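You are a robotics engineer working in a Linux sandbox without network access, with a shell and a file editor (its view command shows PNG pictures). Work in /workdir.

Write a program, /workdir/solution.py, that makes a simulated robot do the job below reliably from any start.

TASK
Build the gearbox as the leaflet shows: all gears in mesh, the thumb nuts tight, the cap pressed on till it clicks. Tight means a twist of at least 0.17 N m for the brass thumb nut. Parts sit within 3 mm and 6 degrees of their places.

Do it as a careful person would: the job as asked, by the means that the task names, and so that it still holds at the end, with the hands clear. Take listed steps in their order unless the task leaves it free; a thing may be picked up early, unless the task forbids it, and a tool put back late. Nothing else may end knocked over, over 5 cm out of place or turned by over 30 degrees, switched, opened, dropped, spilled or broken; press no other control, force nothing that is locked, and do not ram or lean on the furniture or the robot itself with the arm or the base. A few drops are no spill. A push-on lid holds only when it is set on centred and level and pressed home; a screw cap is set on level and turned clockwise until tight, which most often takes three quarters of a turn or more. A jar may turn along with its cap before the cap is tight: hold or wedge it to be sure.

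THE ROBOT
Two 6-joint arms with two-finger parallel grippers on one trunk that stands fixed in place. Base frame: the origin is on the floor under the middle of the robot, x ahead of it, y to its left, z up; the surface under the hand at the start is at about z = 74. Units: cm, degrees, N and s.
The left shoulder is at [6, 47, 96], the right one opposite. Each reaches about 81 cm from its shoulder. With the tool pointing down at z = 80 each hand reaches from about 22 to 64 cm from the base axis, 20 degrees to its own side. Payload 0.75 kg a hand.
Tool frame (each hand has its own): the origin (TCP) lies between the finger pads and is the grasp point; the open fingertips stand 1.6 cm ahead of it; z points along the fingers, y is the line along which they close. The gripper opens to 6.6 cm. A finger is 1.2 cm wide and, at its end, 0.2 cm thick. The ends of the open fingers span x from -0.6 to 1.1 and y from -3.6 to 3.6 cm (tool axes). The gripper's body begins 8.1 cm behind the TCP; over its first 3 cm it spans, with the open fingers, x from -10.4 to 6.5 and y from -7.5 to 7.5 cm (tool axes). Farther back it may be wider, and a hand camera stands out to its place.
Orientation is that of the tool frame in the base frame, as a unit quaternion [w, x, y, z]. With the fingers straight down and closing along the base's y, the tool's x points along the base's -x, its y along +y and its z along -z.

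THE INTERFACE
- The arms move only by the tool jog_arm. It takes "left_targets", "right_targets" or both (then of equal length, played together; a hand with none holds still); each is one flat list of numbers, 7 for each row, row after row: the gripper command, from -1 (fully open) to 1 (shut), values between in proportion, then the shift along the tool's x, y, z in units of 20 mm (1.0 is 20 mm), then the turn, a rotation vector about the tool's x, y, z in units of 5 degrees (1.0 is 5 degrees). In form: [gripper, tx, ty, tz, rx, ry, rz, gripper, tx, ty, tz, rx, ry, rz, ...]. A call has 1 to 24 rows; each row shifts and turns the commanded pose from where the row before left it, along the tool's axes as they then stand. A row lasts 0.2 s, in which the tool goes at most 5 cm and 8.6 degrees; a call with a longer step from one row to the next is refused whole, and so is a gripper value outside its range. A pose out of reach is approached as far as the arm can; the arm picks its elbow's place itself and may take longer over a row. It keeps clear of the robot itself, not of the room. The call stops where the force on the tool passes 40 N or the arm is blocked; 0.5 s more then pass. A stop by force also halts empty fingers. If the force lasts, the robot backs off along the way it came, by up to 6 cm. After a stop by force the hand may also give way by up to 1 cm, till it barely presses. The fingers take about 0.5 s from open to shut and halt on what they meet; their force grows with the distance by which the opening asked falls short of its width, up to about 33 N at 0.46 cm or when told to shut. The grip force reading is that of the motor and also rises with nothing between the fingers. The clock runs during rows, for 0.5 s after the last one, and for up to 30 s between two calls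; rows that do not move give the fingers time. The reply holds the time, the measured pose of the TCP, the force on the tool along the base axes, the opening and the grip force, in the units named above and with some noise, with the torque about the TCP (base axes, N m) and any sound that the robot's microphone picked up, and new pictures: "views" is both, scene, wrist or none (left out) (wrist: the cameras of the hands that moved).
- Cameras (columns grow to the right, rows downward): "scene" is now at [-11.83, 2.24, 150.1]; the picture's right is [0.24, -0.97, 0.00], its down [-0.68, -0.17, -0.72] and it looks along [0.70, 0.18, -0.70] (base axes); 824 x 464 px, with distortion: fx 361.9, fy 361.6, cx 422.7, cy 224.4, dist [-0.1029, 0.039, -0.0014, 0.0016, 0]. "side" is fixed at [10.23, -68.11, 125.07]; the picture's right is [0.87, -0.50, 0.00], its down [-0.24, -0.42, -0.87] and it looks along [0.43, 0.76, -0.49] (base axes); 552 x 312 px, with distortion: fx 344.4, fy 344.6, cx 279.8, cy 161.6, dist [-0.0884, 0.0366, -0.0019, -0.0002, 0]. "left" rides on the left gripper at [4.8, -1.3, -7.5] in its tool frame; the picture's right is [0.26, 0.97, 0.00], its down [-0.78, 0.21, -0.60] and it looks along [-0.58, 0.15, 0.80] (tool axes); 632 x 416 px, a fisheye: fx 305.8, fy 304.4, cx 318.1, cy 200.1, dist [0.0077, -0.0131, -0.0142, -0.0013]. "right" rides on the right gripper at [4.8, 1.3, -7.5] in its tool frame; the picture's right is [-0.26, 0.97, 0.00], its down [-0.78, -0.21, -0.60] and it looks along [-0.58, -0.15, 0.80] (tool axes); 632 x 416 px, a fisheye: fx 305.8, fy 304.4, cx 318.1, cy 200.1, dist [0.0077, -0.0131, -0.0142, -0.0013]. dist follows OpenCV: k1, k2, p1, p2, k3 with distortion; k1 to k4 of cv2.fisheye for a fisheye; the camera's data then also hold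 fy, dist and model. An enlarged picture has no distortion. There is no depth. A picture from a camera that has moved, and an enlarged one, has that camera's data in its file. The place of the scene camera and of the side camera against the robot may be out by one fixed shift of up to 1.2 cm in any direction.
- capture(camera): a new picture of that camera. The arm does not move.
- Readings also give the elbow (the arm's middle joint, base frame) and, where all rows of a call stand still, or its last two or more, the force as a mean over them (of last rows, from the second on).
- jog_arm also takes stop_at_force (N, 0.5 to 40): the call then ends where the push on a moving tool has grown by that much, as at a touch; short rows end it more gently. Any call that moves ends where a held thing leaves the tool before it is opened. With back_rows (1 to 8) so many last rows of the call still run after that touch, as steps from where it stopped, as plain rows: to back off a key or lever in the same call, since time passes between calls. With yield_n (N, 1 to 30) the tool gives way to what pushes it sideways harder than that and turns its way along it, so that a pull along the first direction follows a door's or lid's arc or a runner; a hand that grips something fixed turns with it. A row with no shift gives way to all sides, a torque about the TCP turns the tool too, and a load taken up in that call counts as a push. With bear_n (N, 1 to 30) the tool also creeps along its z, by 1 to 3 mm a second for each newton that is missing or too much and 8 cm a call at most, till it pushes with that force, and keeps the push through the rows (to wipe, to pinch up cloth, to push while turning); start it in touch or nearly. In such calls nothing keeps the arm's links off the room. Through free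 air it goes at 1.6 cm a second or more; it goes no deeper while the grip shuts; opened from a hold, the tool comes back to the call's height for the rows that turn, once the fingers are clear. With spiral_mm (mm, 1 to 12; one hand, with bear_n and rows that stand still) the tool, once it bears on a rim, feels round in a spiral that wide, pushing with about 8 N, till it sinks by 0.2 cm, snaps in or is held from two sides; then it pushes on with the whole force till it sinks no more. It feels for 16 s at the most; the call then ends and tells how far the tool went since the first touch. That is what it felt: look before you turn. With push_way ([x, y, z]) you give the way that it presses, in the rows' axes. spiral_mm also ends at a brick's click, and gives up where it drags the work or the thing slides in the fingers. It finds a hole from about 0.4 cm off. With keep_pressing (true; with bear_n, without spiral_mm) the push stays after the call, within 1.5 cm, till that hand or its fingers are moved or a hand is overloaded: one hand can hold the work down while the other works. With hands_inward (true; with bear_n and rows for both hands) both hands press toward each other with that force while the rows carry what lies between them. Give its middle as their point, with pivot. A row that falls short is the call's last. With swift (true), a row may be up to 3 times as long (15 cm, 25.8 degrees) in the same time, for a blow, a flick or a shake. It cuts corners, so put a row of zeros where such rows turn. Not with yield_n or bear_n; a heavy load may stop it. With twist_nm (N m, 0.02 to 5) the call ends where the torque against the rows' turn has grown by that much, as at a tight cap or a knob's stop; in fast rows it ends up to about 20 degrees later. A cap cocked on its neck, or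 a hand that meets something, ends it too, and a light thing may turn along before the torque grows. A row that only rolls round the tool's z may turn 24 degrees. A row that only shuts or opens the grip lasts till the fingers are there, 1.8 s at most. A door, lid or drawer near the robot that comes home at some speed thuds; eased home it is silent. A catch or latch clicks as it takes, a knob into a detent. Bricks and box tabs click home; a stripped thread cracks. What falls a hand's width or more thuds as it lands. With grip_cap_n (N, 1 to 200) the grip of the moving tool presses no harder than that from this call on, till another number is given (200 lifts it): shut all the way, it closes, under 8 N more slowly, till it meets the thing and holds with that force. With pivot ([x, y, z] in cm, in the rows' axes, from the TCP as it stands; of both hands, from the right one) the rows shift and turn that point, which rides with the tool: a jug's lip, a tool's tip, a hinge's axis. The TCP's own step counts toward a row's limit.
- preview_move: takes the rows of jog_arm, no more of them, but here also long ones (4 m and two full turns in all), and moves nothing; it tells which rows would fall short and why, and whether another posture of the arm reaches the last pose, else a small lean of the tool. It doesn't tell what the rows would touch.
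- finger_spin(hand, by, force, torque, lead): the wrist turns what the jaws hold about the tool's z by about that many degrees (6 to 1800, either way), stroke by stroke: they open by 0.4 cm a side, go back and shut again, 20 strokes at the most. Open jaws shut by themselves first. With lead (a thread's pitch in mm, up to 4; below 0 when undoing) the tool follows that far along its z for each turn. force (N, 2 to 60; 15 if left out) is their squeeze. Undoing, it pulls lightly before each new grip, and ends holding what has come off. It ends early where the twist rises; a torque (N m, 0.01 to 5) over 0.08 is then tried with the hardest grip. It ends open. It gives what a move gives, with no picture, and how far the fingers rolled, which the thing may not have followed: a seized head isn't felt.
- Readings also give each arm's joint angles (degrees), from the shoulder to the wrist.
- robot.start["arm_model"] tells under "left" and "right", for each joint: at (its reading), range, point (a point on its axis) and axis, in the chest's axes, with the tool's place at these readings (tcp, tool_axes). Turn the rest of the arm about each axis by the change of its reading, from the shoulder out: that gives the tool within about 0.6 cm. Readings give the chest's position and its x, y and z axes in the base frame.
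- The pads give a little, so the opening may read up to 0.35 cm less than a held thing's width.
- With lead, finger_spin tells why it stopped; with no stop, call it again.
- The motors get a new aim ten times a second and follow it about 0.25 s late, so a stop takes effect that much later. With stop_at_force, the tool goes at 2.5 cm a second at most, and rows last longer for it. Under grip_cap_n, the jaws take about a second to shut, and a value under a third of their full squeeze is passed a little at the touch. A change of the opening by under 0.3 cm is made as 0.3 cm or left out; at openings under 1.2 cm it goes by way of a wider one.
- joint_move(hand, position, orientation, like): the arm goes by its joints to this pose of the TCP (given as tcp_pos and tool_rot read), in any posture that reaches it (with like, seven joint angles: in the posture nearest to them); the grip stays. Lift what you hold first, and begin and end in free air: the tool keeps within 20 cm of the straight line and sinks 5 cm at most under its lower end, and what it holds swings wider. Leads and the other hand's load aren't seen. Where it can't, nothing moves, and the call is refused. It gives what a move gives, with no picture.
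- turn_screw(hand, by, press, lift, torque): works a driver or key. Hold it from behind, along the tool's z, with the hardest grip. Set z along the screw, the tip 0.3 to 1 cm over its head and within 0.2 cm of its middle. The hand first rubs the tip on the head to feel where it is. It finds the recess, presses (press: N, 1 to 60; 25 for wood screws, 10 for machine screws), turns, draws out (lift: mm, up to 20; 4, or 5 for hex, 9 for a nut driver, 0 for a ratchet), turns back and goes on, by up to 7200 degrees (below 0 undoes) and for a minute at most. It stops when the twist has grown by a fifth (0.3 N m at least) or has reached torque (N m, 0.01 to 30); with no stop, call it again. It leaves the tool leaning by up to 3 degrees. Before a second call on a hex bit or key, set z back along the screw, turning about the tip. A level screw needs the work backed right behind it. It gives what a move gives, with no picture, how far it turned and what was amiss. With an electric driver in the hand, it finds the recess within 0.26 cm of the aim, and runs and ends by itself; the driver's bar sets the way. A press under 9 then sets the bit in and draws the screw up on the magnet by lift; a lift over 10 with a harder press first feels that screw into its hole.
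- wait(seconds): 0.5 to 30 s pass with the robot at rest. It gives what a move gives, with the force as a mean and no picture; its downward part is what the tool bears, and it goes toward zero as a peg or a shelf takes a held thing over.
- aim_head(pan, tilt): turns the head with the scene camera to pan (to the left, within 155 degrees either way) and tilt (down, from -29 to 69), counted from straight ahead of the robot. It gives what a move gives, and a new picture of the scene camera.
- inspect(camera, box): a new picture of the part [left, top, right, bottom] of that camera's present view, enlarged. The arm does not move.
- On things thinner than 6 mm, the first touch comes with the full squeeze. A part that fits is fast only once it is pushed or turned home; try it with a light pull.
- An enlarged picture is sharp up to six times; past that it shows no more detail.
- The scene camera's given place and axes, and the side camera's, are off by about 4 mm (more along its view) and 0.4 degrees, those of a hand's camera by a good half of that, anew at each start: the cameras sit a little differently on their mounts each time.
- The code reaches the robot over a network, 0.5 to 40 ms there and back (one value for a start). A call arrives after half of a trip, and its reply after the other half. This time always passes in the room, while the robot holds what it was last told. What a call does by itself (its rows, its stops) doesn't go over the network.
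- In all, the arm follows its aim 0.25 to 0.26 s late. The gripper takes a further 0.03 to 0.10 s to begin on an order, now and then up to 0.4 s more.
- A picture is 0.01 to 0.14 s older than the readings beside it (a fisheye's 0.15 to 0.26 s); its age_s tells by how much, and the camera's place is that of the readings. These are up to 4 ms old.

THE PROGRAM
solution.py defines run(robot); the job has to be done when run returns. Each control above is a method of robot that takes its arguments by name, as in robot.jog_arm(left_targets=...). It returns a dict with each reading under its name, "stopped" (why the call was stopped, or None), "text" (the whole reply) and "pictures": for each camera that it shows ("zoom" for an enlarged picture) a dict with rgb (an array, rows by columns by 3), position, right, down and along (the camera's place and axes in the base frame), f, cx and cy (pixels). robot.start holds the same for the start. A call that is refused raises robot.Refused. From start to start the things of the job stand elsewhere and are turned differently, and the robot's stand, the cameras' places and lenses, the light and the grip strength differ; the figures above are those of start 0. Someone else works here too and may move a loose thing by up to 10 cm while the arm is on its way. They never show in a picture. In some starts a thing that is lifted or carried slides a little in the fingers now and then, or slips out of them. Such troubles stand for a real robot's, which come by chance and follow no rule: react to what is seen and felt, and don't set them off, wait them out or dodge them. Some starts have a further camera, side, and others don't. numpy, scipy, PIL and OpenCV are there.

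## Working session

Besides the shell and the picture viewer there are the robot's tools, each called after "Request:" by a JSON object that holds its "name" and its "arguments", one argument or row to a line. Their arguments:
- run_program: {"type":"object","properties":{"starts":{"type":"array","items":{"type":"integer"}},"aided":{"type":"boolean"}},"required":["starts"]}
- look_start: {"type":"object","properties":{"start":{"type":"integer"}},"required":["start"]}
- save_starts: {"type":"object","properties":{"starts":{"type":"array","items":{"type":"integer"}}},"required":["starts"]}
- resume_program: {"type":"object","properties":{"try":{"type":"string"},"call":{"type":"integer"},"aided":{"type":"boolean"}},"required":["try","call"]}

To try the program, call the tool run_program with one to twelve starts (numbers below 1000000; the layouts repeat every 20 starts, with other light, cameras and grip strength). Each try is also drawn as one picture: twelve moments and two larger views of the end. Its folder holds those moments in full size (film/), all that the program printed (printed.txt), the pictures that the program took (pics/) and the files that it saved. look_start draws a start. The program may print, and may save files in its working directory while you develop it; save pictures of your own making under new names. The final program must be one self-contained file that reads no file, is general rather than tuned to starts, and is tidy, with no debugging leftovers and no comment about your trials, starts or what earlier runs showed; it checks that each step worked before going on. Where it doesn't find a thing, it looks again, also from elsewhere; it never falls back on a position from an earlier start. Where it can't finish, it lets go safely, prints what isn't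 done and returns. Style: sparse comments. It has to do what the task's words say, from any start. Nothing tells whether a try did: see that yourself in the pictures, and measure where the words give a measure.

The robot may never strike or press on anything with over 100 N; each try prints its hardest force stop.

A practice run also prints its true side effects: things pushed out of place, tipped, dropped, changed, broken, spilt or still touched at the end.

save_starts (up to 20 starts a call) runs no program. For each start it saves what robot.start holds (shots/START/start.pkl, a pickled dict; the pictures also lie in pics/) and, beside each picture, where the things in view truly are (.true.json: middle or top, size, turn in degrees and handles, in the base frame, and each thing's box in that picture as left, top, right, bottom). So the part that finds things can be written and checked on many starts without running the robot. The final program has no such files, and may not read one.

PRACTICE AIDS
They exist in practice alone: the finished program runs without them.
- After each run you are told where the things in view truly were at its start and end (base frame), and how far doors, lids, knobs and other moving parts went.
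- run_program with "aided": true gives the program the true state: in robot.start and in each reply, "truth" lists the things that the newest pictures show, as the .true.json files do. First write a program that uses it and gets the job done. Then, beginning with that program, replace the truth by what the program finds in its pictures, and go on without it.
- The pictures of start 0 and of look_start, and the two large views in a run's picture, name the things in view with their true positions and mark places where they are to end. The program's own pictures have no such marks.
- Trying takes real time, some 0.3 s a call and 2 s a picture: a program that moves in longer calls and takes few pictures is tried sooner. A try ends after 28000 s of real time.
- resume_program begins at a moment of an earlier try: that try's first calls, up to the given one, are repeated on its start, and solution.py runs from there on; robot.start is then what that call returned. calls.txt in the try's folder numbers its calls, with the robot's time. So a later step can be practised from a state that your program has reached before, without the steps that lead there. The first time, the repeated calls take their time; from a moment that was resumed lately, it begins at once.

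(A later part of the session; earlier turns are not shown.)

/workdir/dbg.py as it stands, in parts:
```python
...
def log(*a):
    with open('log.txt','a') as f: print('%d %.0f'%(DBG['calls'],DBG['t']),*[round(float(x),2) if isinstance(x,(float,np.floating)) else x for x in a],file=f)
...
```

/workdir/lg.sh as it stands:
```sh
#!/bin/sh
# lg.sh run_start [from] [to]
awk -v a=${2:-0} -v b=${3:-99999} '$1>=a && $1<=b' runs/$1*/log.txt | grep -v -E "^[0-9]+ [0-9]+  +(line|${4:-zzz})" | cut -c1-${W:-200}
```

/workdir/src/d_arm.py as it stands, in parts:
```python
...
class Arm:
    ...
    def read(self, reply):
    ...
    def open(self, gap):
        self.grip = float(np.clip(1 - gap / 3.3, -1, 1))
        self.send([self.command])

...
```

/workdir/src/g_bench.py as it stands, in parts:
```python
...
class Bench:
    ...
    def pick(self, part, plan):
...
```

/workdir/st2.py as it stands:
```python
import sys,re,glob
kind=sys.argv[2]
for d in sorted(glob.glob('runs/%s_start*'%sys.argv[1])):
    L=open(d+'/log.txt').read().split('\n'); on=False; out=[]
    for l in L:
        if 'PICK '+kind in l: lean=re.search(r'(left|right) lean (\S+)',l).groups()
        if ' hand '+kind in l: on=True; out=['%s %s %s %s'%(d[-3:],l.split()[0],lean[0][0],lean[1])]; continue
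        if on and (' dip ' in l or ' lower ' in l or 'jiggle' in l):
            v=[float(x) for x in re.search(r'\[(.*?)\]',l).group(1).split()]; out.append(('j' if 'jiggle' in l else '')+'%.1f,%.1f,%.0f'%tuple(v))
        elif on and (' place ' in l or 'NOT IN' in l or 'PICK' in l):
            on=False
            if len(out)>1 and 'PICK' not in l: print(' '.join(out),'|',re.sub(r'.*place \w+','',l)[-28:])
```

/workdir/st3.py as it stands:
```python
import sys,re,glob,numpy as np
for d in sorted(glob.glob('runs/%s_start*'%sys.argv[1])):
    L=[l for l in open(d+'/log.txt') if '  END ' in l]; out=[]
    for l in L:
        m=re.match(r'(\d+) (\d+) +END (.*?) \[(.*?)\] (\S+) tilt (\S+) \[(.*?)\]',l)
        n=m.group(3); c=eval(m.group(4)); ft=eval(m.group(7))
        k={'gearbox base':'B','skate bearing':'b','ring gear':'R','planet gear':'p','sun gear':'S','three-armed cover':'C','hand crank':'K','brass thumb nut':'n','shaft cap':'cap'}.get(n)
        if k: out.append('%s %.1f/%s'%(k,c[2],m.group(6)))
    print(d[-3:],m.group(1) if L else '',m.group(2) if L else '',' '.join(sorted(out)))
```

```bash
cd /workdir; for r in 038 039; do python3 st2.py $r bearing | awk '{print}' | cut -c1-200 | grep -E "^(135|120|122|123|124)" ; done; python3 st2.py 042 bearing | cut -c1-170 | head -70
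```

```text
135 205 r 7.0 -0.2,-0.4,1 -0.6,-0.8,7 -0.6,0.8,7 -0.6,1.0,7 -0.9,1.0,6 -1.1,0.6,5 -1.4,0.5,4 |  [-3.12 -1.8   1.33] 0.0
162 169 r 0.0 -1.2,-1.3,0 0.5,1.0,7 0.7,0.6,5 0.7,0.5,5 0.5,-0.2,3 0.6,-0.1,3 0.6,-0.0,3 0.6,-0.0,2 0.6,-0.0,2 |  [ 3.13 -1.76  2.  ] 0.78
162 233 r 14.0 0.1,-0.0,0 0.4,0.6,6 0.7,1.0,5 1.2,1.5,4 1.2,1.4,2 1.2,1.6,2 1.2,1.6,1 1.3,1.7,-0 |  [-3.13 -1.78  1.94] 0.91
162 292 r 14.0 -0.5,0.0,-2 0.1,0.8,5 0.3,0.9,5 0.4,1.2,5 0.6,1.4,3 0.7,1.4,3 0.7,1.3,3 |  [-0.01  3.62  2.31] 0.74
162 340 r 14.0 0.6,0.1,-0 0.6,0.0,6 1.0,0.4,5 1.0,0.5,5 0.9,0.4,4 0.9,0.4,3 0.8,0.4,3 |  [-0.02  0.03  2.16] 1.5
165 112 r 7.0 -1.1,-0.3,0 -0.5,0.3,7 1.2,0.5,6 1.4,0.1,2 1.4,0.2,2 1.0,-0.1,-1 |  [ 3.15 -1.78  1.91] 0.62
165 164 l 7.0 0.3,-0.8,-0 -0.5,-0.2,6 -0.3,-1.1,5 -0.2,-1.4,3 -0.2,-1.5,3 -0.4,-1.5,1 -0.3,-1.5,0 |  [-3.07 -1.81  2.25] 1.19
165 229 l 20.0 0.3,0.3,-2 0.9,-1.0,5 1.8,-2.0,4 | 241 252  NOT IN
165 282 l 20.0 -1.4,1.4,-1 0.5,-0.5,6 1.3,0.1,5 1.5,0.2,5 1.2,0.1,3 1.4,0.1,3 1.3,-0.2,2 1.2,-0.1,1 |  [0.01 0.03 2.12] 0.75
165 343 r 14.0 -0.8,-0.7,-1 0.3,0.6,6 0.9,1.1,3 1.4,1.7,2 1.5,1.6,1 1.2,1.9,-0 |  [-0.01  3.61  2.17] 0.92
166 165 r 7.0 0.2,1.1,-2 1.0,1.8,5 1.4,1.9,4 1.5,1.9,4 1.2,1.6,2 1.3,1.9,1 |  [-0.04  3.62  2.07] 5.86
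166 246 r 0.0 0.5,0.0,-1 0.5,1.1,5 0.5,1.4,4 0.3,1.1,3 0.4,1.0,3 0.2,1.0,1 0.3,1.2,1 |  [ 3.07 -1.8   2.  ] 1.33
166 304 r 7.0 -1.0,-1.4,-1 -0.5,0.3,6 0.5,1.1,5 0.7,0.8,5 1.0,0.3,2 1.1,0.3,2 1.1,0.5,-0 |  [-3.15 -1.78  1.93] 0.75
166 368 r 0.0 -0.7,-0.5,-2 0.1,0.5,6 0.5,0.8,5 0.5,0.8,5 0.4,0.5,2 0.9,0.8,0 |  [-0.05  0.02  1.94] 0.91
167 173 r 0.0 -0.8,-0.5,-2 0.1,0.8,5 0.4,1.2,5 0.4,1.2,5 -0.3,1.1,3 -0.2,1.3,3 0.2,1.2,2 |  [ 3.1  -1.79  2.28] 0.5
167 234 r 7.0 -1.7,-1.4,-1 0.0,0.7,6 0.3,0.8,6 0.8,0.8,5 0.5,0.9,4 0.6,0.9,4 0.8,0.9,2 1.0,1.0,2 |  [-0.03  3.62  2.12] 0.79
167 291 r 7.0 -0.1,0.3,-1 0.6,0.6,5 1.3,0.8,4 1.3,0.8,4 1.3,0.6,3 1.4,0.5,1 1.5,0.6,1 1.4,0.5,-1 |  [-3.14 -1.79  1.99] 0.48
167 344 r 0.0 -0.8,0.5,-0 0.3,0.1,5 0.4,0.1,5 0.7,0.4,5 0.4,0.2,3 0.4,0.2,3 0.6,0.4,3 |  [-0.03  0.02  2.15] 0.66
168 235 r 20.0 -0.1,-0.7,-2 0.8,0.7,5 1.1,1.2,5 0.7,1.3,3 0.7,1.3,3 0.7,1.4,3 0.8,1.1,2 0.7,1.0,2 |  [ 3.11 -1.79  2.21] 0.55
168 294 r 20.0 -0.3,-0.2,-2 0.8,0.9,5 1.1,1.4,5 1.2,1.7,3 1.3,1.9,3 1.2,2.0,3 1.2,2.3,1 1.2,2.5,1 | 311 332  NOT IN
168 437 r 14.0 0.5,1.9,0 2.2,3.7,9 | 445 474  NOT IN
168 449 r 14.0 0.2,2.2,1 1.8,3.4,9 | 463 487  NOT IN
168 467 r 14.0 -0.6,0.6,1 0.5,2.2,9 1.0,2.7,9 | 478 498  NOT IN
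168 482 r 14.0 -0.0,0.3,0 1.4,0.9,9 2.1,1.4,8 2.3,1.6,8 2.3,1.6,8 | 501 515  NOT IN
168 505 r 14.0 -0.6,-0.3,-0 0.7,0.5,8 0.8,0.6,8 0.8,0.6,8 0.8,0.8,8 | 517 528  NOT IN
168 521 r 14.0 -0.7,-0.4,1 1.3,0.8,8 1.9,1.4,8 2.0,1.4,8 1.8,1.3,8 1.8,1.5,8 | 536 542  NOT IN
168 540 r 14.0 -0.8,-0.5,-0 2.2,1.3,8 2.4,1.4,8 2.4,1.5,8 2.2,1.4,8 | 555 557  NOT IN
168 594 r 20.0 0.1,-0.3,-2 0.8,1.1,6 1.5,0.9,3 1.8,1.0,2 1.7,1.1,1 1.7,1.2,1 |  [-3.13 -1.79  2.12] 0.53
168 638 r 14.0 1.2,0.9,-0 2.4,2.3,8 | 651 649  NOT IN
168 655 r 14.0 -0.1,-0.0,0 1.0,1.1,8 1.8,1.8,8 1.9,1.8,8 2.0,1.9,8 | 669 662  NOT IN
168 673 r 14.0 -0.1,0.1,-0 0.7,1.0,8 1.3,1.4,8 1.4,1.7,8 1.4,1.8,8 | 688 677  NOT IN
168 692 r 14.0 -0.1,-0.2,1 0.7,0.4,8 1.1,0.9,8 1.3,0.9,8 1.3,1.0,8 1.4,1.1,8 | 705 690  NOT IN
168 709 r 14.0 -1.1,-1.4,-0 -0.6,-0.4,8 -0.4,-0.2,8 -0.2,-0.1,8 0.2,0.0,8 | 728 708  NOT IN
168 732 r 14.0 0.2,0.3,-0 0.4,0.2,8 0.4,0.5,8 0.4,0.6,7 0.5,0.6,7 | 741 718  NOT IN
168 745 r 14.0 -0.3,-0.1,-1 0.6,0.7,8 0.9,1.1,8 0.9,1.1,8 0.7,1.0,8 | 756 730  NOT IN
168 797 r 20.0 -0.6,-0.3,-1 0.4,0.5,6 0.6,0.9,5 0.7,0.7,4 0.7,0.7,4 0.7,0.7,3 0.6,0.9,3 0.4,0.7,1 |  [-0.    0.    2.17] 1.01
169 116 r 0.0 -1.9,-0.7,-1 0.5,0.0,5 1.2,0.4,5 0.9,0.3,4 0.9,0.3,4 1.1,0.4,2 1.0,0.3,2 1.2,0.1,2 |  [ 3.12 -1.75  2.05] 1.0
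169 174 r 14.0 -1.0,-0.5,-1 0.2,1.0,6 0.7,1.4,5 0.8,1.4,3 0.8,1.5,3 1.1,1.5,3 1.2,1.7,1 1.2,1.6,1 |  [-3.11 -1.78  2.18] 0.52
169 240 r 14.0 -1.5,-0.8,-1 -0.1,0.7,5 0.6,1.4,5 0.6,1.5,3 0.5,1.5,3 0.5,1.6,3 0.5,1.4,1 0.6,1.6,-0 |  [-0.03  3.62  2.03] 1.58
169 292 r 7.0 0.1,0.3,-2 0.8,0.5,5 0.9,0.6,5 1.2,0.3,3 1.2,0.4,3 1.4,0.4,1 1.5,0.3,1 1.5,0.5,-2 |  [0.   0.04 1.82] 1.03
170 216 r 0.0 -1.2,-0.8,-1 0.8,0.0,5 1.0,0.2,4 0.9,0.1,4 0.8,-0.3,2 0.9,-0.1,2 0.9,-0.2,1 |  [ 3.13 -1.76  2.04] 0.48
170 272 r 14.0 -0.7,0.2,-2 0.3,0.8,5 0.8,1.1,3 0.8,1.1,3 0.9,1.2,2 0.9,1.2,2 0.9,1.2,2 0.7,1.0,-1 |  [-3.14 -1.79  1.93] 0.39
170 330 r 14.0 -0.4,-0.1,-2 0.4,0.9,5 0.8,1.5,5 1.1,1.6,3 0.9,1.5,1 0.9,1.6,1 1.1,1.9,1 |  [-0.02  3.61  2.14] 0.66
170 382 r 7.0 -0.3,-0.7,-2 0.8,0.1,5 1.2,0.4,5 0.9,0.3,4 0.7,0.2,3 0.7,0.3,3 0.7,0.2,1 0.8,0.3,1 |  [0.01 0.03 2.  ] 0.73
171 278 r 0.0 -1.2,-1.7,-2 -0.0,-0.1,5 0.7,0.4,5 0.8,-0.2,3 0.8,-0.2,3 1.0,-0.3,1 1.0,-0.3,1 1.1,-0.2,-0 |  [ 3.12 -1.74  1.94] 0.98
171 335 r 14.0 0.2,-0.8,-2 0.9,0.5,5 1.1,1.1,5 1.1,1.2,3 1.2,1.3,2 1.6,1.3,2 1.2,1.3,-0 |  [-3.15 -1.75  2.09] 6.64
171 404 r 14.0 -0.3,0.5,-3 0.8,1.4,5 1.2,2.0,3 1.2,2.1,3 1.5,2.1,1 1.5,2.1,1 1.8,2.3,-1 | 422 438  NOT IN
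171 468 r 20.0 0.1,-0.1,-2 0.3,0.3,6 1.2,0.3,5 1.6,0.2,3 1.6,0.2,3 1.8,0.1,1 |  [0.   0.   2.24] 13.58
171 525 r 20.0 -0.4,-0.4,-1 0.6,0.9,5 1.2,2.0,5 1.8,2.3,4 | 542 552  NOT IN
171 602 r 25.0 0.3,0.8,-1 0.6,1.0,5 0.8,1.1,5 1.8,1.9,4 | 610 623  NOT IN
171 712 r 20.0 -0.1,0.1,1 -0.1,0.6,6 0.1,1.0,5 0.5,1.4,5 0.5,1.4,4 0.6,1.4,4 0.3,1.6,2 0.4,1.6,2 |  [-0.    3.62  2.19] 0.83
172 202 r 7.0 0.0,-0.8,-1 0.6,0.1,5 1.4,1.1,5 1.3,1.3,3 1.5,1.2,3 1.6,1.6,1 1.6,1.5,1 1.7,1.9,-0 |  [-0.04  3.61  2.22] 6.97
172 266 r 0.0 -0.1,-1.1,0 0.1,-0.1,7 1.0,1.7,6 0.3,1.2,4 0.5,1.0,3 0.3,1.0,2 0.3,1.1,2 0.5,1.0,0 |  [ 3.1  -1.82  2.19] 0.5
172 333 r 7.0 0.6,-0.2,-3 1.3,0.7,5 1.4,0.8,4 1.8,1.1,2 1.9,1.4,1 2.3,1.7,-0 | 347 356  NOT IN
174 222 r 7.0 -1.0,-1.1,-1 -0.1,0.2,6 0.7,-0.0,5 0.7,-0.1,5 0.5,-0.2,4 0.5,-0.3,4 0.6,-0.2,4 |  [ 3.14 -1.78  2.25] 0.31
174 271 r 20.0 0.7,0.6,0 1.0,0.9,6 0.9,0.9,6 0.9,1.2,5 1.0,1.2,4 1.0,1.3,4 1.0,1.3,3 0.9,1.3,2 |  [-3.13 -1.78  2.18] 0.84
174 325 r 20.0 0.5,-0.4,-2 1.1,0.1,5 1.2,0.2,6 1.4,0.5,5 1.1,0.4,4 1.1,0.5,4 1.1,0.7,3 |  [-0.01  0.04  2.26] 2.21
174 420 r 20.0 -0.1,-0.7,-0 0.5,-0.1,6 0.9,0.9,5 1.2,1.5,5 1.0,1.6,3 1.1,1.5,3 1.3,1.6,2 |  [0.01 3.61 2.27] 10.77
175 238 r 7.0 -0.2,-0.0,-2 0.3,0.5,5 0.7,1.3,4 0.8,1.0,3 0.7,1.1,2 0.6,1.2,2 0.7,1.4,0 |  [-0.03  3.61  2.14] 0.57
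175 297 r 0.0 0.2,-0.4,-2 -0.2,0.4,5 -0.3,0.5,5 -0.1,0.8,4 -0.2,0.6,3 -0.2,0.6,3 -0.2,0.7,3 |  [ 3.09 -1.81  2.18] 0.91
175 345 r 7.0 0.1,-0.5,-2 0.8,0.5,5 1.3,0.6,3 1.5,0.7,2 1.7,1.0,1 1.8,1.0,1 1.4,1.0,-2 |  [-3.14 -1.79  2.14] 0.51
175 399 r 0.0 0.0,-1.1,-2 0.7,0.2,5 0.9,1.0,4 0.8,0.8,3 0.8,0.8,3 1.0,0.9,2 1.0,0.9,2 0.8,0.9,-1 |  [-0.05  0.03  2.03] 1.06
178 215 l 7.0 -1.6,1.6,-1 0.4,-0.5,6 0.9,-0.9,5 1.0,-0.9,3 1.1,-1.0,3 0.9,-0.9,2 1.0,-0.9,1 |  [-3.1  -1.81  2.12] 0.28
178 273 l 14.0 -0.9,0.5,-1 1.0,0.1,5 1.3,-0.1,5 1.3,0.1,4 1.5,0.3,3 1.5,0.3,3 1.3,0.2,2 1.2,0.3,1 |  [0.03 3.61 2.11] 0.77
178 330 r 14.0 0.5,-0.7,-2 0.8,0.4,6 1.6,1.6,5 1.7,1.7,3 1.7,2.0,2 1.7,2.0,2 | 357 373  NOT IN
```

```bash
cd /workdir; python3 st3.py 042 | cut -c1-260
```

```text
162 1085 1308 B 76.9/0 C 77.6/0 K 82.3/2 R 75.8/0 S 78.9/0 b 75.6/0 b 75.6/0 b 75.7/0 b 75.7/1 cap 82.4/0 n 79.5/0 n 79.5/0 n 79.5/0 p 76.4/0 p 76.5/0 p 76.5/1
165 1102 1399 B 76.9/0 C 77.6/0 K 82.2/4 R 75.8/0 S 78.9/3 b 75.6/0 b 75.7/0 b 75.7/1 b 75.7/1 cap 82.4/3 n 79.5/0 n 79.5/0 n 79.5/0 p 76.4/0 p 76.5/0 p 76.5/1
166 1102 1368 B 76.9/0 C 77.6/0 K 82.3/3 R 75.8/0 S 78.9/2 b 75.7/0 b 75.7/1 b 75.7/1 b 75.7/2 cap 82.4/2 n 79.5/0 n 79.5/0 n 79.5/0 p 76.5/0 p 76.5/1 p 76.5/2
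167 1148 1493 B 76.9/0 C 77.6/0 K 82.3/1 R 75.8/0 S 78.9/0 b 75.6/0 b 75.7/0 b 75.7/1 b 75.8/0 cap 82.4/0 n 79.5/0 n 79.5/0 n 79.5/0 p 76.5/0 p 76.5/1 p 76.6/0
168 1083 990 B 77.0/1 C 75.1/0 K 75.7/0 R 74.6/0 S 77.6/0 b 75.7/1 b 75.8/1 b 75.9/3 b 76.5/5 cap 74.7/0 n 74.8/0 n 74.8/0 n 74.8/0 p 75.1/0 p 75.1/0 p 75.1/0
169 1059 1292 B 76.9/0 C 77.6/0 K 82.3/3 R 75.8/0 S 78.9/2 b 75.6/0 b 75.6/0 b 75.7/0 b 75.7/0 cap 82.4/2 n 79.5/0 n 79.5/0 n 79.5/0 p 76.4/0 p 76.5/0 p 76.5/0
170 1075 1374 B 76.9/0 C 77.6/0 K 82.3/3 R 75.8/0 S 78.9/2 b 75.7/0 b 75.7/0 b 75.7/1 b 75.7/2 cap 82.4/2 n 79.5/0 n 79.5/0 n 79.5/0 p 76.5/0 p 76.5/0 p 76.5/2
171 1476 1719 B 76.9/0 C 77.6/0 K 82.3/2 R 75.8/0 S 78.9/0 b 75.6/0 b 75.6/0 b 75.7/1 b 75.7/3 cap 82.4/1 n 79.5/0 n 79.5/0 n 79.5/0 p 76.4/0 p 76.5/1 p 76.5/3
172 458 457 B 77.6/6 C 75.1/0 K 75.7/0 R 74.6/0 S 77.6/0 b 75.5/0 b 76.4/5 b 76.8/6 b 77.1/1 cap 74.7/0 n 74.8/0 n 74.8/0 n 74.8/0 p 75.1/0 p 75.1/0 p 75.1/0
174 1237 1575 B 76.9/0 C 77.6/0 K 82.3/4 R 75.8/0 S 78.9/2 b 75.6/0 b 75.7/0 b 75.7/0 b 75.7/1 cap 82.4/2 n 79.5/0 n 79.5/0 n 79.5/0 p 76.5/0 p 76.5/0 p 76.5/1
175 1231 1511 B 76.9/0 C 77.6/0 K 82.2/4 R 75.8/0 S 78.9/2 b 75.7/0 b 75.7/1 b 75.7/1 b 75.7/2 cap 82.4/3 n 79.5/0 n 79.5/0 n 79.5/0 p 76.5/0 p 76.5/1 p 76.5/1
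178 601 566 B 5.9/22 C 75.1/0 K 75.7/0 R 74.6/0 S 77.6/0 b 3.5/23 b 4.2/21 b 5.5/22 b 74.3/0 cap 74.7/0 n 74.8/0 n 74.8/0 n 74.8/0 p 75.1/0 p 75.1/0 p 75.1/0
```

```bash
cd /workdir; for s in 162 165 166 167 169 170 171 174 175; do echo "== $s"; cat runs/042_start$s/printed.txt | cut -c1-150; done; grep -n "SETBACK" runs/042_start16[57]/log.txt runs/042_start17[0145]/log.txt | cut -c1-170
```

```text
== 162
nut tightened to 0.29 N m
nut tightened to 0.30 N m
nut tightened to 0.23 N m
the gearbox is built
== 165
setback: the base is not where it was
nut tightened to 0.28 N m
nut tightened to 0.26 N m
nut tightened to 0.29 N m
the gearbox is built
== 166
nut tightened to 0.29 N m
nut tightened to 0.26 N m
nut tightened to 0.26 N m
the gearbox is built
== 167
setback: the cover is not where it was
setback: the nut has slipped
nut tightened to 0.27 N m
nut tightened to 0.27 N m
setback: the fingers lost the nut
nut tightened to 0.29 N m
the gearbox is built
== 169
setback: stopped in row 1 (left hand): the force on the tool passed its limit at 90 N (the readings are from after the stop); the commanded pose is no
nut tightened to 0.26 N m
nut tightened to 0.26 N m
nut tightened to 0.35 N m
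the gearbox is built
== 170
setback: the planet is not where it was
nut tightened to 0.29 N m
nut tightened to 0.27 N m
nut tightened to 0.23 N m
the gearbox is built
== 171
setback: the cap is not where it was
setback: the base is not where it was
setback: the base is not where it was
setback: the base is not where it was
nut tightened to 0.21 N m
nut tightened to 0.28 N m
nut tightened to 0.22 N m
the gearbox is built
== 174
setback: the nut is not where it was
setback: stopped in row 9 (left hand): the held thing left the tool; the commanded pose is now the measured one
nut tightened to 0.32 N m
nut tightened to 0.22 N m
setback: stopped in row 1 (right hand): the held thing left the tool; the commanded pose is now the measured one
nut tightened to 0.26 N m
the gearbox is built
== 175
setback: stopped in row 17 (right hand): the held thing left the tool; the commanded pose is now the measured one
nut tightened to 0.29 N m
nut tightened to 0.26 N m
nut tightened to 0.27 N m
the gearbox is built
runs/042_start165/log.txt:165:247 256 SETBACK the base is not where it was
runs/042_start167/log.txt:445:556 571 SETBACK the cover is not where it was
runs/042_start167/log.txt:492:620 640 SETBACK the nut has slipped
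runs/042_start167/log.txt:700:954 1204 SETBACK the fingers lost the nut
runs/042_start170/log.txt:400:520 547 SETBACK the planet is not where it was
runs/042_start171/log.txt:75:134 149 SETBACK the cap is not where it was
runs/042_start171/log.txt:287:428 442 SETBACK the base is not where it was
runs/042_start171/log.txt:382:548 555 SETBACK the base is not where it was
runs/042_start171/log.txt:427:616 626 SETBACK the base is not where it was
runs/042_start174/log.txt:47:95 110 SETBACK the nut is not where it was
runs/042_start174/log.txt:116:199 231 SETBACK stopped in row 9 (left hand): the held thing left the tool; the commanded pose is now the measured one
runs/042_start174/log.txt:749:1043 1311 SETBACK stopped in row 1 (right hand): the held thing left the tool; the commanded pose is now the measured one
runs/042_start175/log.txt:115:184 213 SETBACK stopped in row 17 (right hand): the held thing left the tool; the commanded pose is now the measured one
```

```bash
cd /workdir; ./lg.sh 042_start167 595 660 "lower|travel" | cut -c1-170; echo ....; ./lg.sh 042_start167 895 1050 "lower|travel" | cut -c1-200
```

```text
595 614  dip [-0.83 -0.42 -5.19]
605 622  base 0.54 [ 0.02  0.04 -0.02]
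605 622  measure cover 0.75 [ 0.   -0.03  0.03  0.06  0.58  0.1 ]
605 622   TRUE three-armed cover [36.8, -0.6, 77.6] 144.0 tilt 0 [76.5, 78.7]
605 622  place cover [0.01 0.02 2.53] 0.58
605 622 plan nut 0.61
605 622 PICK nut [ 60.33 -24.94  74.1 ] cost 0.61 right lean 14.0 stretch 53.95 47.99
608 629  spot nut 0.61 [ 0.01  0.09  0.16  0.02 -0.01  0.  ]
615 635  dip [0.38 0.11 1.8 ]
616 636  gap 2.28 [1.03 0.57 1.47]
620 640  hand nut 0.3 2.28 [ 0.4   0.14  0.21 -1.4   2.95  0.05]
620 640 SETBACK the nut has slipped
626 648  hand nut 0.43 2.28 [0.2  0.02 0.56 0.4  1.06 0.89]
645 664  find_base 0.66 0.66 [ 0.09  0.16 -0.    0.02 -0.   -0.2 ] [ 0.09  0.16 -0.    0.02 -0.   -0.19]
645 664 survey [('crank', [32.5, -23.0]), ('cap', [38.1, -18.9]), ('nut', [57.7, -40.9]), ('nut', [44.4, -14.5]), ('nut', [61.1, -33.0])]
645 664 plan nut 0.09
645 664 PICK nut [ 44.4  -14.53  74.09] cost 0.09 right lean 0.0 stretch 50.83 53.27
648 674  spot nut 0.63 [-0.07 -0.12  0.1  -0.01 -0.    0.  ]
655 679  dip [ 1.16 -0.03  0.07]
656 681  gap 2.25 [ 0.34 -0.45 -2.2 ]
660 685  hand nut 0.69 2.25 [-0.04 -0.    0.02  0.52 -0.    0.21]
....
896 1104  dip [4.22 4.5  0.01]
897 1105  gap 2.24 [ 4.69  4.31 -0.24]
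901 1111  hand nut 0.62 2.24 [ 0.01 -0.02 -0.05  0.72  0.32 -1.17]
903 1112  base 0.54 [-0.08 -0.09  0.25]
910 1119  dip [-0.32 -1.22 -2.77]
916 1124  base 0.55 [ 0.04 -0.   -0.03]
916 1124  measure nut 0.68 [-0.01  0.    0.57 -0.03 -0.25 -0.  ]
916 1124   TRUE brass thumb nut [38.7, 1.7, 80.1] 129.0 tilt 0 [79.3, 80.9]
916 1124   TRUE brass thumb nut [38.1, -5.5, 79.5] -57.0 tilt 0 [78.7, 80.3]
916 1124  place nut [-3.63  2.09  5.27] 0.25
916 1124 STEADY 7.28 left (-160, -41) [36.36 -7.34 76.66] 46.0 [63.32 51.86 63.44]
920 1140  base 0.5 [ 0.07  0.04 -0.23]
925 1146  dip [0.63 1.11 0.44]
926 1147  gap 2.28 [0.2  0.65 0.35]
932 1158  dip [-3.78  1.99  1.41]
938 1166  stroke 1940.55 2.3 0.06 [39.28  1.59 81.35] [-7.5, -3.2, 15.3]
941 1171  stroke 1821.55 2.3 0.05 [39.35  1.6  81.16] [-6.0, -2.5, 14.9]
943 1176  stroke 1702.55 2.3 0.05 [39.35  1.57 81.21] [-4.9, -1.8, 15.5]
945 1181  stroke 1583.55 2.25 0.06 [39.35  1.57 81.2 ] [-3.6, -0.4, 15.4]
947 1186  stroke 1464.55 2.23 0.04 [39.35  1.62 81.12] [-3.6, -0.5, 17.3]
949 1191  stroke 1345.55 2.23 0.07 [39.38  1.6  81.13] [-2.8, -0.3, 15.0]
951 1196  stroke 1226.55 2.23 0.04 [39.38  1.61 81.11] [-3.2, 0.3, 16.8]
953 1201  stroke 1107.55 2.24 0.05 [39.33  1.59 81.06] [-2.4, 0.1, 15.7]
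954 1204 SETBACK the fingers lost the nut
970 1221  find_base 0.55 0.55 [ 0.51  0.11 -0.    0.01  0.   -2.31] [ 0.51  0.11 -0.    0.01  0.   -2.32]
970 1221 survey [('crank', [32.5, -23.0]), ('cap', [38.1, -18.9])]
973 1233  base 0.5 [-0.04 -0.11 -0.12]
973 1233  measure nut 0.46 [-0.02  0.02  0.28 -0.33 -0.13  0.  ]
973 1233   TRUE brass thumb nut [39.3, 1.7, 79.8] -88.0 tilt 0 [79.0, 80.6]
973 1233   TRUE brass thumb nut [38.4, -5.6, 79.5] -59.0 tilt 0 [78.7, 80.3]
973 1233  place nut [-3.63  2.08  4.98] 0.35
975 1238  base 0.51 [-0.01 -0.06  0.05]
975 1238  measure nut 0.46 [-0.02  0.02  0.3  -0.33 -0.04  0.  ]
975 1238   TRUE brass thumb nut [39.3, 1.7, 79.8] -88.0 tilt 0 [79.0, 80.6]
975 1238   TRUE brass thumb nut [38.4, -5.6, 79.5] -59.0 tilt 0 [78.7, 80.3]
975 1238  place nut [-3.63  2.08  5.  ] 0.33
975 1238 STEADY 8.37 left (-160, -65) [41.91 -5.02 76.75] 54.0 [68.21 58.37 92.42]
978 1251  base 0.53 [-0.    0.08 -0.03]
984 1258  dip [-1.1   0.69 -0.48]
985 1259  gap 2.28 [-1.22  0.96 -0.51]
997 1274  dip [-5.23  2.37  0.25]
1003 1282  stroke 973.05 2.23 0.04 [39.55  1.63 80.73] [-6.8, -2.5, 17.8]
1006 1287  stroke 878.05 2.23 0.04 [39.51  1.66 80.8 ] [-4.9, -2.4, 17.6]
1009 1293  stroke 783.05 2.24 0.06 [39.7   1.7  80.78] [-3.9, -0.9, 17.0]
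1012 1298  stroke 688.05 2.25 0.05 [39.65  1.69 80.81] [-2.1, -0.6, 17.7]
1015 1302  stroke 593.05 2.25 0.07 [39.7   1.76 80.85] [-2.8, 0.4, 18.2]
1018 1308  stroke 498.05 2.25 0.06 [39.56  1.74 80.84] [-1.9, -0.9, 19.1]
1021 1316  stroke 403.05 2.25 0.02 [39.45  1.75 81.02] [-1.9, 1.4, 18.0]
1023 1323  stroke 308.05 2.25 0.02 [39.4   1.72 81.06] [-1.6, 1.1, 17.2]
1025 1330  stroke 213.05 2.25 0.03 [39.38  1.75 81.02] [-2.0, 0.1, 18.1]
1027 1337  stroke 118.05 2.25 0.04 [39.32  1.71 81.05] [-0.8, 1.9, 18.2]
1029 1344  stroke 23.05 2.25 0.04 [39.42  1.73 81.06] [-1.5, 1.7, 18.4]
1031 1351  stroke -71.95 2.27 0.08 [39.41  1.73 81.05] [-1.5, 2.0, 16.8]
1033 1359  stroke -166.95 2.28 0.04 [39.42  1.74 81.02] [-3.2, 0.1, 17.6]
1035 1365   STOPPED jog_arm stopped in row 7 (left hand): the torque grew by the amount asked; the commanded pose is now the measured one
1046 1374  twist 0.01 [0.   0.23 0.26 0.32] 2.24 32.8 [39.39  1.9  80.98] [-0.5, -0.1, 11.9]
```

```bash
cd /workdir; ./lg.sh 042_start174 1020 1160 "lower|travel" | cut -c1-200; grep -h " twist " runs/042_start171/log.txt runs/042_start162/log.txt runs/042_start170/log.txt | cut -c1-220
```

```text
1020 1285  stroke 11.78 2.23 0.02 [39.04  1.02 81.32] [-1.0, 0.4, 13.0]
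1023 1294   STOPPED jog_arm stopped in row 10 (right hand): the torque grew by the amount asked; the commanded pose is now the measured one
1043 1311   STOPPED jog_arm stopped in row 1 (right hand): the held thing left the tool; the commanded pose is now the measured one
1043 1311 SETBACK stopped in row 1 (right hand): the held thing left the tool; the commanded pose is now the measured one
1059 1328  find_base 0.55 0.55 [ 0.3  -0.2   0.   -0.01 -0.01  1.25] [ 0.3  -0.21  0.   -0.01 -0.01  1.21]
1059 1328 survey [('crank', [47.1, 17.5]), ('cap', [47.2, -13.1])]
1062 1341  base 0.52 [ 0.23 -0.15  0.71]
1062 1341  measure nut 0.44 [-0.02 -0.   -0.01 -0.08 -0.24  0.  ]
1062 1341   TRUE brass thumb nut [37.3, 7.6, 79.5] 163.0 tilt 0 [78.7, 80.3]
1062 1341   TRUE brass thumb nut [38.9, 0.5, 79.5] 110.0 tilt 0 [78.7, 80.3]
1062 1341  place nut [3.64 2.08 4.69] 0.25
1064 1345  base 0.52 [-0.01 -0.   -0.05]
1064 1345  measure nut 0.45 [-0.02 -0.   -0.01 -0.01 -0.24  0.  ]
1064 1345   TRUE brass thumb nut [37.3, 7.6, 79.5] 163.0 tilt 0 [78.7, 80.3]
1064 1345   TRUE brass thumb nut [38.9, 0.5, 79.5] 110.0 tilt 0 [78.7, 80.3]
1064 1345  place nut [3.64 2.08 4.69] 0.24
1064 1345 STEADY 10.28 right (17, 160) [34.66  9.35 76.68] 54.0 [ 73.91  56.23 137.21]
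1068 1369  base 0.46 [-0.06 -0.01  0.  ]
1070 1374  dip [0.94 2.14 1.46]
1071 1375  gap 2.28 [0.85 2.31 0.93]
1082 1393  dip [0.69 0.06 0.69]
1103 1411  twist 0.02 [0.   0.16 0.26 0.04 0.1  0.12 0.15 0.23 0.22 0.25] 2.21 33.4 [38.87  1.34 80.39] [0.7, -0.2, 14.5]
1112 1426  base 0.47 [-0.04 -0.18 -0.99]
1112 1426  measure nut 0.65 [-0.03  0.04  0.   -0.52 -0.93  0.  ]
1112 1426   TRUE brass thumb nut [37.3, 7.4, 79.5] 162.0 tilt 0 [78.7, 80.3]
1112 1426   TRUE brass thumb nut [38.9, 0.3, 79.5] 103.0 tilt 0 [78.7, 80.3]
1112 1426  place nut [3.61 2.06 4.7 ] 1.07
1116 1438  base 0.48 [ 0.05 -0.01 -0.07]
1118 1443  shaft 0.61 [-0.    0.08  0.01  0.61  0.65 -2.48]
1118 1443 plan crank 0.18
1118 1443 PICK crank [47.09 17.55 73.88] cost 0.18 left lean 0.0 stretch 50.71 53.4
1121 1446  spot crank 0.69 [-0.21  0.01  0.05 -0.03  0.04 -0.26]
1127 1451  dip [-1.07  0.16  0.15]
1128 1452  gap 2.42 [-0.94  0.87 -0.45]
1132 1457  hand crank 0.58 2.42 [-0.02 -0.01 -0.    0.47 -0.47 -0.13]
1134 1458  base 0.49 [-0.02  0.02 -0.01]
1140 1466  dip [-0.86  0.43 -1.23]
1147 1472  base 0.48 [ 0.02  0.01 -0.06]
1147 1472  measure crank 0.55 [0.1  0.   0.29 0.15 7.49 0.01]
1147 1472   TRUE hand crank [38.5, 2.5, 82.2] -20.0 tilt 7 [80.1, 84.3]
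1147 1472  place crank [0.09 0.12 6.99] 7.5
1150 1481  base 0.5 [ 0.01 -0.01  0.29]
1152 1484  shaft 0.37 [ 0.2  -0.12  0.    0.04  0.17 -0.15]
1152 1484 plan cap 5.29
1152 1484 RELAY cap [ 45. -11.] 0.96
1152 1484 PICK cap [ 47.23 -13.06  73.88] cost 0.08 right lean 7.0 stretch 51.19 50.85
1156 1494  spot cap 0.6 [-0.17  0.22  0.04 -0.02 -0.    0.  ]
1158 1495  dip [0.65 1.52 1.48]
1159 1496  gap 1.9 [0.54 1.49 1.2 ]
1143 1227  twist 0.04 [0.   0.16 0.2  0.22 0.2  0.18 0.18 0.13 0.1 ] 2.27 24.9 [35.74 -2.89 81.29] [2.7, -2.2, 7.4]
1255 1402  twist -0.0 [0.   0.1  0.16 0.24 0.31] 2.26 24.9 [43.32 -3.9  81.44] [1.9, -5.4, 9.9]
1372 1595  twist 0.02 [ 0.    0.11  0.19  0.01  0.05  0.16  0.15  0.24 -0.02] 2.14 25.2 [39.42  2.36 81.28] [6.4, 3.3, 13.8]
745 810  twist 0.01 [0.   0.22 0.25 0.32] 2.23 33.0 [35.18 -0.3  81.06] [1.4, -1.9, 7.4]
856 984  twist 0.04 [0.   0.27 0.33] 2.23 32.6 [41.88 -3.63 81.05] [0.9, 3.8, 11.8]
980 1188  twist 0.02 [0.   0.16 0.21 0.07 0.07 0.14 0.22 0.23 0.1 ] 2.13 33.1 [40.74  3.04 81.19] [2.7, 1.5, 12.9]
739 835  twist 0.03 [0.   0.17 0.03 0.14 0.19 0.16 0.28 0.22 0.29] 2.23 33.0 [30.91  0.55 81.27] [4.3, -2.9, 5.5]
859 1036  twist 0.02 [0.   0.26 0.28] 2.23 33.3 [37.86 -2.01 81.18] [1.4, -1.1, 12.4]
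966 1237  twist 0.02 [0.   0.13 0.2  0.22 0.24 0.14] 2.29 33.3 [36.64  5.02 81.3 ] [-2.2, -1.4, 15.6]
```

```bash
cd /workdir; python3 - <<'E'
import glob,re,numpy as np
rows=[]
for d in sorted(glob.glob('runs/03[89]_*')+glob.glob('runs/04[02]_*')):
    L=open(d+'/log.txt').read().split('\n'); z0=None; zs=[]
    for l in L:
        if 'STEADY' in l: zs=[]
        if ' stroke ' in l: zs.append(float(re.findall(r'\[(.*?)\]',l)[0].split()[2]))
        if ' twist ' in l:
            b=re.findall(r'\[(.*?)\]',l)
            try: t=np.array(b[0].split(),float); z=float(b[1].split()[2])
            except Exception: continue
            rows.append((z,d[5:8]+d[-4:],l.split()[0],np.mean(sorted(t)[-2:]).round(2),len(t),len(zs),zs and min(zs),zs and zs[-1]))
rows.sort()
print(len(rows)); 
for r in rows[:14]: print(r)
print(np.percentile([r[0] for r in rows],[10,50,90]), np.percentile([r[3] for r in rows],[0,5,10,25,50,90]))
E
```

```text
101
(80.3, '040t145', '1182', np.float64(0.24), 9, 0, [], [])
(80.39, '042t174', '1103', np.float64(0.26), 10, 0, [], [])
(80.45, '040t139', '1381', np.float64(0.26), 6, 0, [], [])
(80.51, '040t145', '1245', np.float64(0.21), 6, 0, [], [])
(80.54, '039t132', '1051', np.float64(0.28), 11, 0, [], [])
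(80.6, '040t145', '926', np.float64(0.23), 6, 0, [], [])
(80.72, '040t145', '993', np.float64(0.22), 11, 0, [], [])
(80.73, '039t131', '856', np.float64(0.21), 16, 0, [], [])
(80.74, '040t145', '1055', np.float64(0.22), 6, 0, [], [])
(80.83, '039t129', '753', np.float64(0.31), 3, 16, 81.03, 81.03)
(80.83, '040t145', '858', np.float64(0.3), 3, 0, [], [])
(80.9, '039t131', '871', np.float64(0.22), 5, 0, [], [])
(80.9, '040t142', '1060', np.float64(0.23), 5, 13, 80.91, 80.91)
(80.9, '040t153', '932', np.float64(0.3), 4, 13, 80.77, 80.77)
[80.83 81.24 81.5 ] [0.21 0.22 0.22 0.26 0.27 0.3 ]
```

```bash
cd /workdir; grep -h "TEXT" runs/03[89]*/log.txt runs/04[02]*/log.txt | sed -E 's/^[0-9]+ [0-9]+ +//' | sed -E 's/[0-9.]+/N/g' | cut -c1-140 | sort | uniq -c | sort -rn | head -20; ./lg.sh 042_start170 1035 1075 "travel" | cut -c1-180; ./lg.sh 042_start169 1030 1075 "travel" | cut -c1-180
```

```text
     26 TEXT ['heard: snap']
      1 TEXT ['heard: thud, thud, thud']
1035 1330  base 0.58 [-0.01 -0.04  0.09]
1043 1338  dip [-0.32  0.79 -3.8 ]
1044 1339    lower 0.0 [ 1.16 -1.13 -0.31] [-10.9, 17.0, -0.2]
1049 1343  base 0.55 [-0.02  0.01 -0.04]
1049 1343  measure cap 0.75 [-0.06  0.02  0.21 -0.76 -0.18  0.  ]
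1049 1343   TRUE shaft cap [35.0, 1.3, 82.5] -44.0 tilt 1 [81.8, 83.3]
1049 1343  place cap [0.03 0.07 7.91] 0.78
1057 1352  dip [0.09 0.19 0.78]
1058 1353    lower 0.0 [ 0.46 -0.27  2.33] [-9.6, 16.9, 2.1]
1059 1354    lower 3.0 [ 0.4  -0.7   2.15] [1.6, -3.5, 8.2]
1060 1355    lower 6.0 [ 0.51 -1.    1.95] [3.8, -7.1, 14.7]
1061 1356    lower 9.0 [ 0.79 -1.45  1.8 ] [7.1, -12.2, 19.4]
1062 1356   TEXT ['heard: snap']
1062 1356    lower 12.0 [ 0.65 -1.01  1.19] [5.2, -9.0, 21.7]
1063 1357    lower 15.0 [ 0.56 -0.94  1.26] [-5.5, 7.1, 20.4]
1064 1358    lower 18.0 [ 0.58 -1.    1.17] [7.8, -13.7, 29.0]
1065 1359    lower 21.0 [ 0.54 -1.02  1.17] [-1.8, 0.9, 29.3]
1066 1360   STOPPED jog_arm stopped in row 2 (left hand): the force on the tool passed its limit at 40 N (the readings are from after the stop); the commanded pose is now the measu
1066 1360  pressed [ 0.63 -1.19  1.7 ]
1070 1363  base 0.56 [ 0.03 -0.02 -0.1 ]
1070 1363  measure cap 0.77 [-0.16  0.17  0.12 -1.87 -1.1   0.  ]
1070 1363   TRUE shaft cap [35.1, 1.4, 82.4] -44.0 tilt 2 [81.7, 83.2]
1070 1363  place cap [-0.11  0.19  7.82] 2.18
1075 1374   END gearbox base [34.7, 2.7, 76.9] -80.0 tilt 0 [74.0, 79.8]
1075 1374   END skate bearing [33.7, -2.1, 75.7] -155.0 tilt 2 [75.3, 76.1]
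1075 1374   END skate bearing [32.6, 4.1, 75.7] -110.0 tilt 0 [75.3, 76.0]
1075 1374   END skate bearing [38.5, 1.9, 75.7] -110.0 tilt 0 [75.3, 76.0]
1075 1374   END skate bearing [34.9, 1.3, 75.7] -123.0 tilt 1 [75.3, 76.0]
1075 1374   END ring gear [34.9, 1.4, 75.8] 180.0 tilt 0 [75.2, 76.4]
1075 1374   END planet gear [38.5, 1.9, 76.5] 146.0 tilt 0 [75.3, 77.6]
1075 1374   END planet gear [32.6, 4.1, 76.5] 174.0 tilt 0 [75.3, 77.6]
1075 1374   END planet gear [33.7, -2.0, 76.5] 23.0 tilt 2 [75.2, 77.7]
1075 1374   END sun gear [35.0, 1.4, 78.9] 70.0 tilt 2 [75.2, 82.6]
1075 1374   END three-armed cover [33.7, 1.1, 77.6] -80.0 tilt 0 [76.5, 78.7]
1075 1374   END hand crank [35.9, 3.6, 82.3] 70.0 tilt 3 [80.4, 84.2]
1075 1374   END brass thumb nut [37.6, -1.9, 79.5] 41.0 tilt 0 [78.7, 80.3]
1075 1374   END brass thumb nut [36.4, 5.3, 79.5] -137.0 tilt 0 [78.7, 80.3]
1075 1374   END brass thumb nut [30.8, 0.6, 79.5] -58.0 tilt 0 [78.7, 80.3]
1075 1374   END shaft cap [35.1, 1.4, 82.4] -44.0 tilt 2 [81.7, 83.2]
1032 1260  dip [ 0.16  0.62 -0.42]
1033 1261    lower 0.0 [0.79 0.2  1.17] [-3.9, 7.5, 2.4]
1034 1262    lower 0.0 [2.4  0.02 1.4 ] [-0.6, 0.9, 4.6]
1035 1263    lower 3.0 [ 1.99  0.08 -0.82] [2.8, -3.0, 5.7]
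1040 1267  base 0.59 [0.01 0.03 0.06]
1040 1267  measure cap 0.71 [-0.04 -0.03  0.23 -1.67  0.08  0.  ]
1040 1267   TRUE shaft cap [38.5, -0.2, 82.6] 83.0 tilt 2 [81.8, 83.3]
1040 1267  place cap [-0.21 -0.08  7.93] 1.67
1047 1276  dip [ 0.56 -0.56  0.38]
1048 1276    lower 0.0 [ 1.08 -0.66  2.16] [-2.2, 3.9, 3.3]
1049 1278    lower 3.0 [ 2.14 -1.89  1.49] [4.4, -6.9, 11.2]
1050 1278   TEXT ['heard: snap']
1050 1278  pressed [ 1.89 -1.86  0.86]
1054 1281  base 0.61 [-0.01  0.03  0.08]
1054 1281  measure cap 0.72 [-0.05 -0.02  0.16 -0.43 -0.16  0.  ]
1054 1281   TRUE shaft cap [38.5, -0.2, 82.4] 83.0 tilt 2 [81.7, 83.2]
1054 1281  place cap [-0.22 -0.1   7.86] 0.46
1059 1292   END gearbox base [38.3, 1.0, 76.9] -79.0 tilt 0 [74.0, 79.8]
1059 1292   END skate bearing [37.4, -3.8, 75.6] -140.0 tilt 0 [75.3, 76.0]
1059 1292   END skate bearing [36.2, 2.3, 75.7] -106.0 tilt 0 [75.3, 76.0]
1059 1292   END skate bearing [42.1, 0.3, 75.7] -90.0 tilt 0 [75.3, 76.0]
1059 1292   END skate bearing [38.6, -0.4, 75.6] -118.0 tilt 0 [75.3, 76.0]
1059 1292   END ring gear [38.6, -0.4, 75.8] -148.0 tilt 0 [75.2, 76.4]
1059 1292   END planet gear [42.1, 0.3, 76.5] -59.0 tilt 0 [75.3, 77.6]
1059 1292   END planet gear [36.2, 2.3, 76.5] -179.0 tilt 0 [75.3, 77.6]
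1059 1292   END planet gear [37.4, -3.8, 76.4] -89.0 tilt 0 [75.3, 77.6]
1059 1292   END sun gear [38.5, -0.3, 78.9] 125.0 tilt 2 [75.3, 82.6]
1059 1292   END three-armed cover [37.3, -0.6, 77.6] -80.0 tilt 0 [76.5, 78.7]
1059 1292   END hand crank [37.1, 1.7, 82.3] 125.0 tilt 3 [80.4, 84.1]
1059 1292   END brass thumb nut [41.3, -3.6, 79.5] -95.0 tilt 0 [78.7, 80.3]
1059 1292   END brass thumb nut [39.9, 3.6, 79.5] 37.0 tilt 0 [78.7, 80.3]
1059 1292   END brass thumb nut [34.4, -1.2, 79.5] -135.0 tilt 0 [78.7, 80.3]
1059 1292   END shaft cap [38.5, -0.2, 82.4] 83.0 tilt 2 [81.7, 83.2]
```

```bash
cd /workdir; python3 - <<'E'
import glob,re
for d in sorted(glob.glob('runs/03[89]_*')+glob.glob('runs/04[02]_*')):
    L=open(d+'/log.txt').read().split('\n'); pick=trav=None
    for i,l in enumerate(L):
        if 'PICK' in l: pick=l
        if 'DRAG' in l or 'STEADY' in l: pick=l
        if ' travel' in l: trav=l
        if 'SETBACK' in l and ('left the tool' in l or 'slipped' in l or 'turned in' in l):
            sv=next((m for m in L[i:] if 'survey' in m),'')
            k=pick.split()[3]
            print(d[5:], l.split()[0], l[l.index('SETBACK')+8:][:38],'|',pick[pick.index(' ',6):][:45],'|',trav[trav.index('travel'):],'|',re.findall(r"\('%s', (\[.*?\])\)"%k,sv) if k.isalpha() else '')
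E
```

```text
038_start120 106 stopped in row 15 (left hand): the hel |  DRAG 1.01 left lean 20.0 width 1.29 [-15.38  | travel left [48.12  2.62 83.58] level 83.6 | 
038_start123 89 stopped in row 1 (left hand): the held |  crank [40.17 14.8  74.05] cost 0.34 left lea | travel left [46.45 31.78 77.93] level 78.9 | ['[39.8, 15.7]']
038_start123 166 stopped in row 10 (left hand): the hel |  DRAG 1.07 left lean 25.0 width 1.29 [-12.78  | travel left [47.28  0.95 83.49] level 83.5 | 
038_start123 850 the nut has slipped |  PICK nut [ 45.02 -12.75  74.07] cost 0.4 rig | travel right [41.39 -3.76 84.09] level 82.2 | []
038_start123 856 the nut has slipped |  PICK nut [ 45.02 -12.75  74.07] cost 0.4 rig | travel right [ 40.89 -13.12  77.84] level 77.8 | []
038_start123 862 the nut has slipped |  PICK nut [ 45.02 -12.75  74.07] cost 0.4 rig | travel right [ 39.89 -13.12  77.84] level 77.8 | []
038_start123 868 the nut has slipped |  PICK nut [ 45.02 -12.75  74.07] cost 0.4 rig | travel right [ 39.89 -13.12  77.84] level 77.8 | []
038_start123 874 the nut has slipped |  PICK nut [ 45.02 -12.75  74.07] cost 0.4 rig | travel right [ 39.89 -13.12  77.84] level 77.8 | []
038_start124 116 stopped in row 7 (right hand): the hel |  DRAG 1.63 right lean 25.0 width 1.29 [-15.89 | travel right [51.4  -2.67 83.49] level 83.5 | 
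038_start124 143 stopped in row 12 (right hand): the he |  DRAG 1.03 right lean 25.0 width 1.29 [-11.93 | travel right [47.52 -2.43 83.5 ] level 83.5 | 
038_start124 567 the sun has slipped |  PICK sun [42.75 17.07 74.05] cost 0.3 left l | travel left [40.49  0.8  84.22] level 84.9 | []
038_start124 573 the sun has slipped |  PICK sun [42.75 17.07 74.05] cost 0.3 left l | travel left [33.95 16.02 81.32] level 81.3 | []
038_start124 579 the sun has slipped |  PICK sun [42.75 17.07 74.05] cost 0.3 left l | travel left [33.95 16.02 81.32] level 81.3 | []
038_start124 585 the sun has slipped |  PICK sun [42.75 17.07 74.05] cost 0.3 left l | travel left [33.95 16.02 81.32] level 81.3 | []
038_start124 591 the sun has slipped |  PICK sun [42.75 17.07 74.05] cost 0.3 left l | travel left [33.95 16.02 81.32] level 81.3 | []
038_start124 597 the sun has slipped |  PICK sun [42.75 17.07 74.05] cost 0.3 left l | travel left [33.95 16.02 81.32] level 81.3 | []
039_start128 195 stopped in row 4 (left hand): the held |  DRAG 0.37 left lean 7.0 width 1.29 [-5.36 -1 | travel left [38.31  3.53 83.73] level 84.0 | 
039_start132 989 stopped in row 1 (left hand): the held |  STEADY 8.67 left (-160, 7) [29.77 -5.73 76.9 | travel right [25.02 -8.72 84.23] level 85.2 | 
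039_start133 560 stopped in row 6 (left hand): the held |  PICK planet [32.   31.61 74.22] cost 1.16 le | travel left [43.56  0.71 82.11] level 85.3 | ['[55.1, 37.8]', '[33.8, 28.9]']
040_start139 712 the sun has turned in the fingers |  PICK sun [47.   25.02 74.28] cost 0.37 left  | travel left [40.    0.67 83.86] level 86.9 | ['[47.1, 25.0]']
040_start142 62 stopped in row 7 (left hand): the held |  crank [37.73 -0.6  74.2 ] cost 0.35 left lea | travel left [27.93  5.3  78.01] level 79.1 | ['[31.1, 3.9]']
040_start142 638 the planet has turned in the fingers |  PICK planet [35.41 28.03 74.25] cost 1.32 le | travel left [43.82  0.79 81.84] level 86.4 | ['[35.3, 28.2]']
040_start145 1120 stopped in row 1 (right hand): the hel |  STEADY 5.44 right (41, 160) [42.99  3.63 76. | travel left [47.72  7.05 83.6 ] level 83.6 | 
040_start158 672 the sun has turned in the fingers |  PICK sun [38.75 21.98 74.3 ] cost 0.31 left  | travel left [41.1   2.14 84.03] level 85.3 | ['[27.9, 8.9]']
040_start158 758 the sun has turned in the fingers |  PICK sun [27.93  8.92 74.19] cost 0.3 left l | travel left [41.08  2.13 83.85] level 86.8 | []
042_start167 620 the nut has slipped |  PICK nut [ 60.33 -24.94  74.1 ] cost 0.61 ri | travel right [37.89 -5.54 84.46] level 79.3 | ['[57.7, -40.9]', '[44.4, -14.5]', '[61.1, -33.0]']
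042_start174 199 stopped in row 9 (left hand): the held |  DRAG 0.69 left lean 7.0 width 1.29 [-8.66  2 | travel left [39.58  1.35 83.56] level 83.6 | 
042_start174 1043 stopped in row 1 (right hand): the hel |  STEADY 9.89 right (41, 160) [40.53  8.01 76. | travel left [41.91 13.51 83.27] level 83.3 | 
042_start175 184 stopped in row 17 (right hand): the he |  DRAG 0.91 right lean 14.0 width 1.29 [-18.18 | travel right [49.09 -9.2  83.57] level 83.6 | 
```

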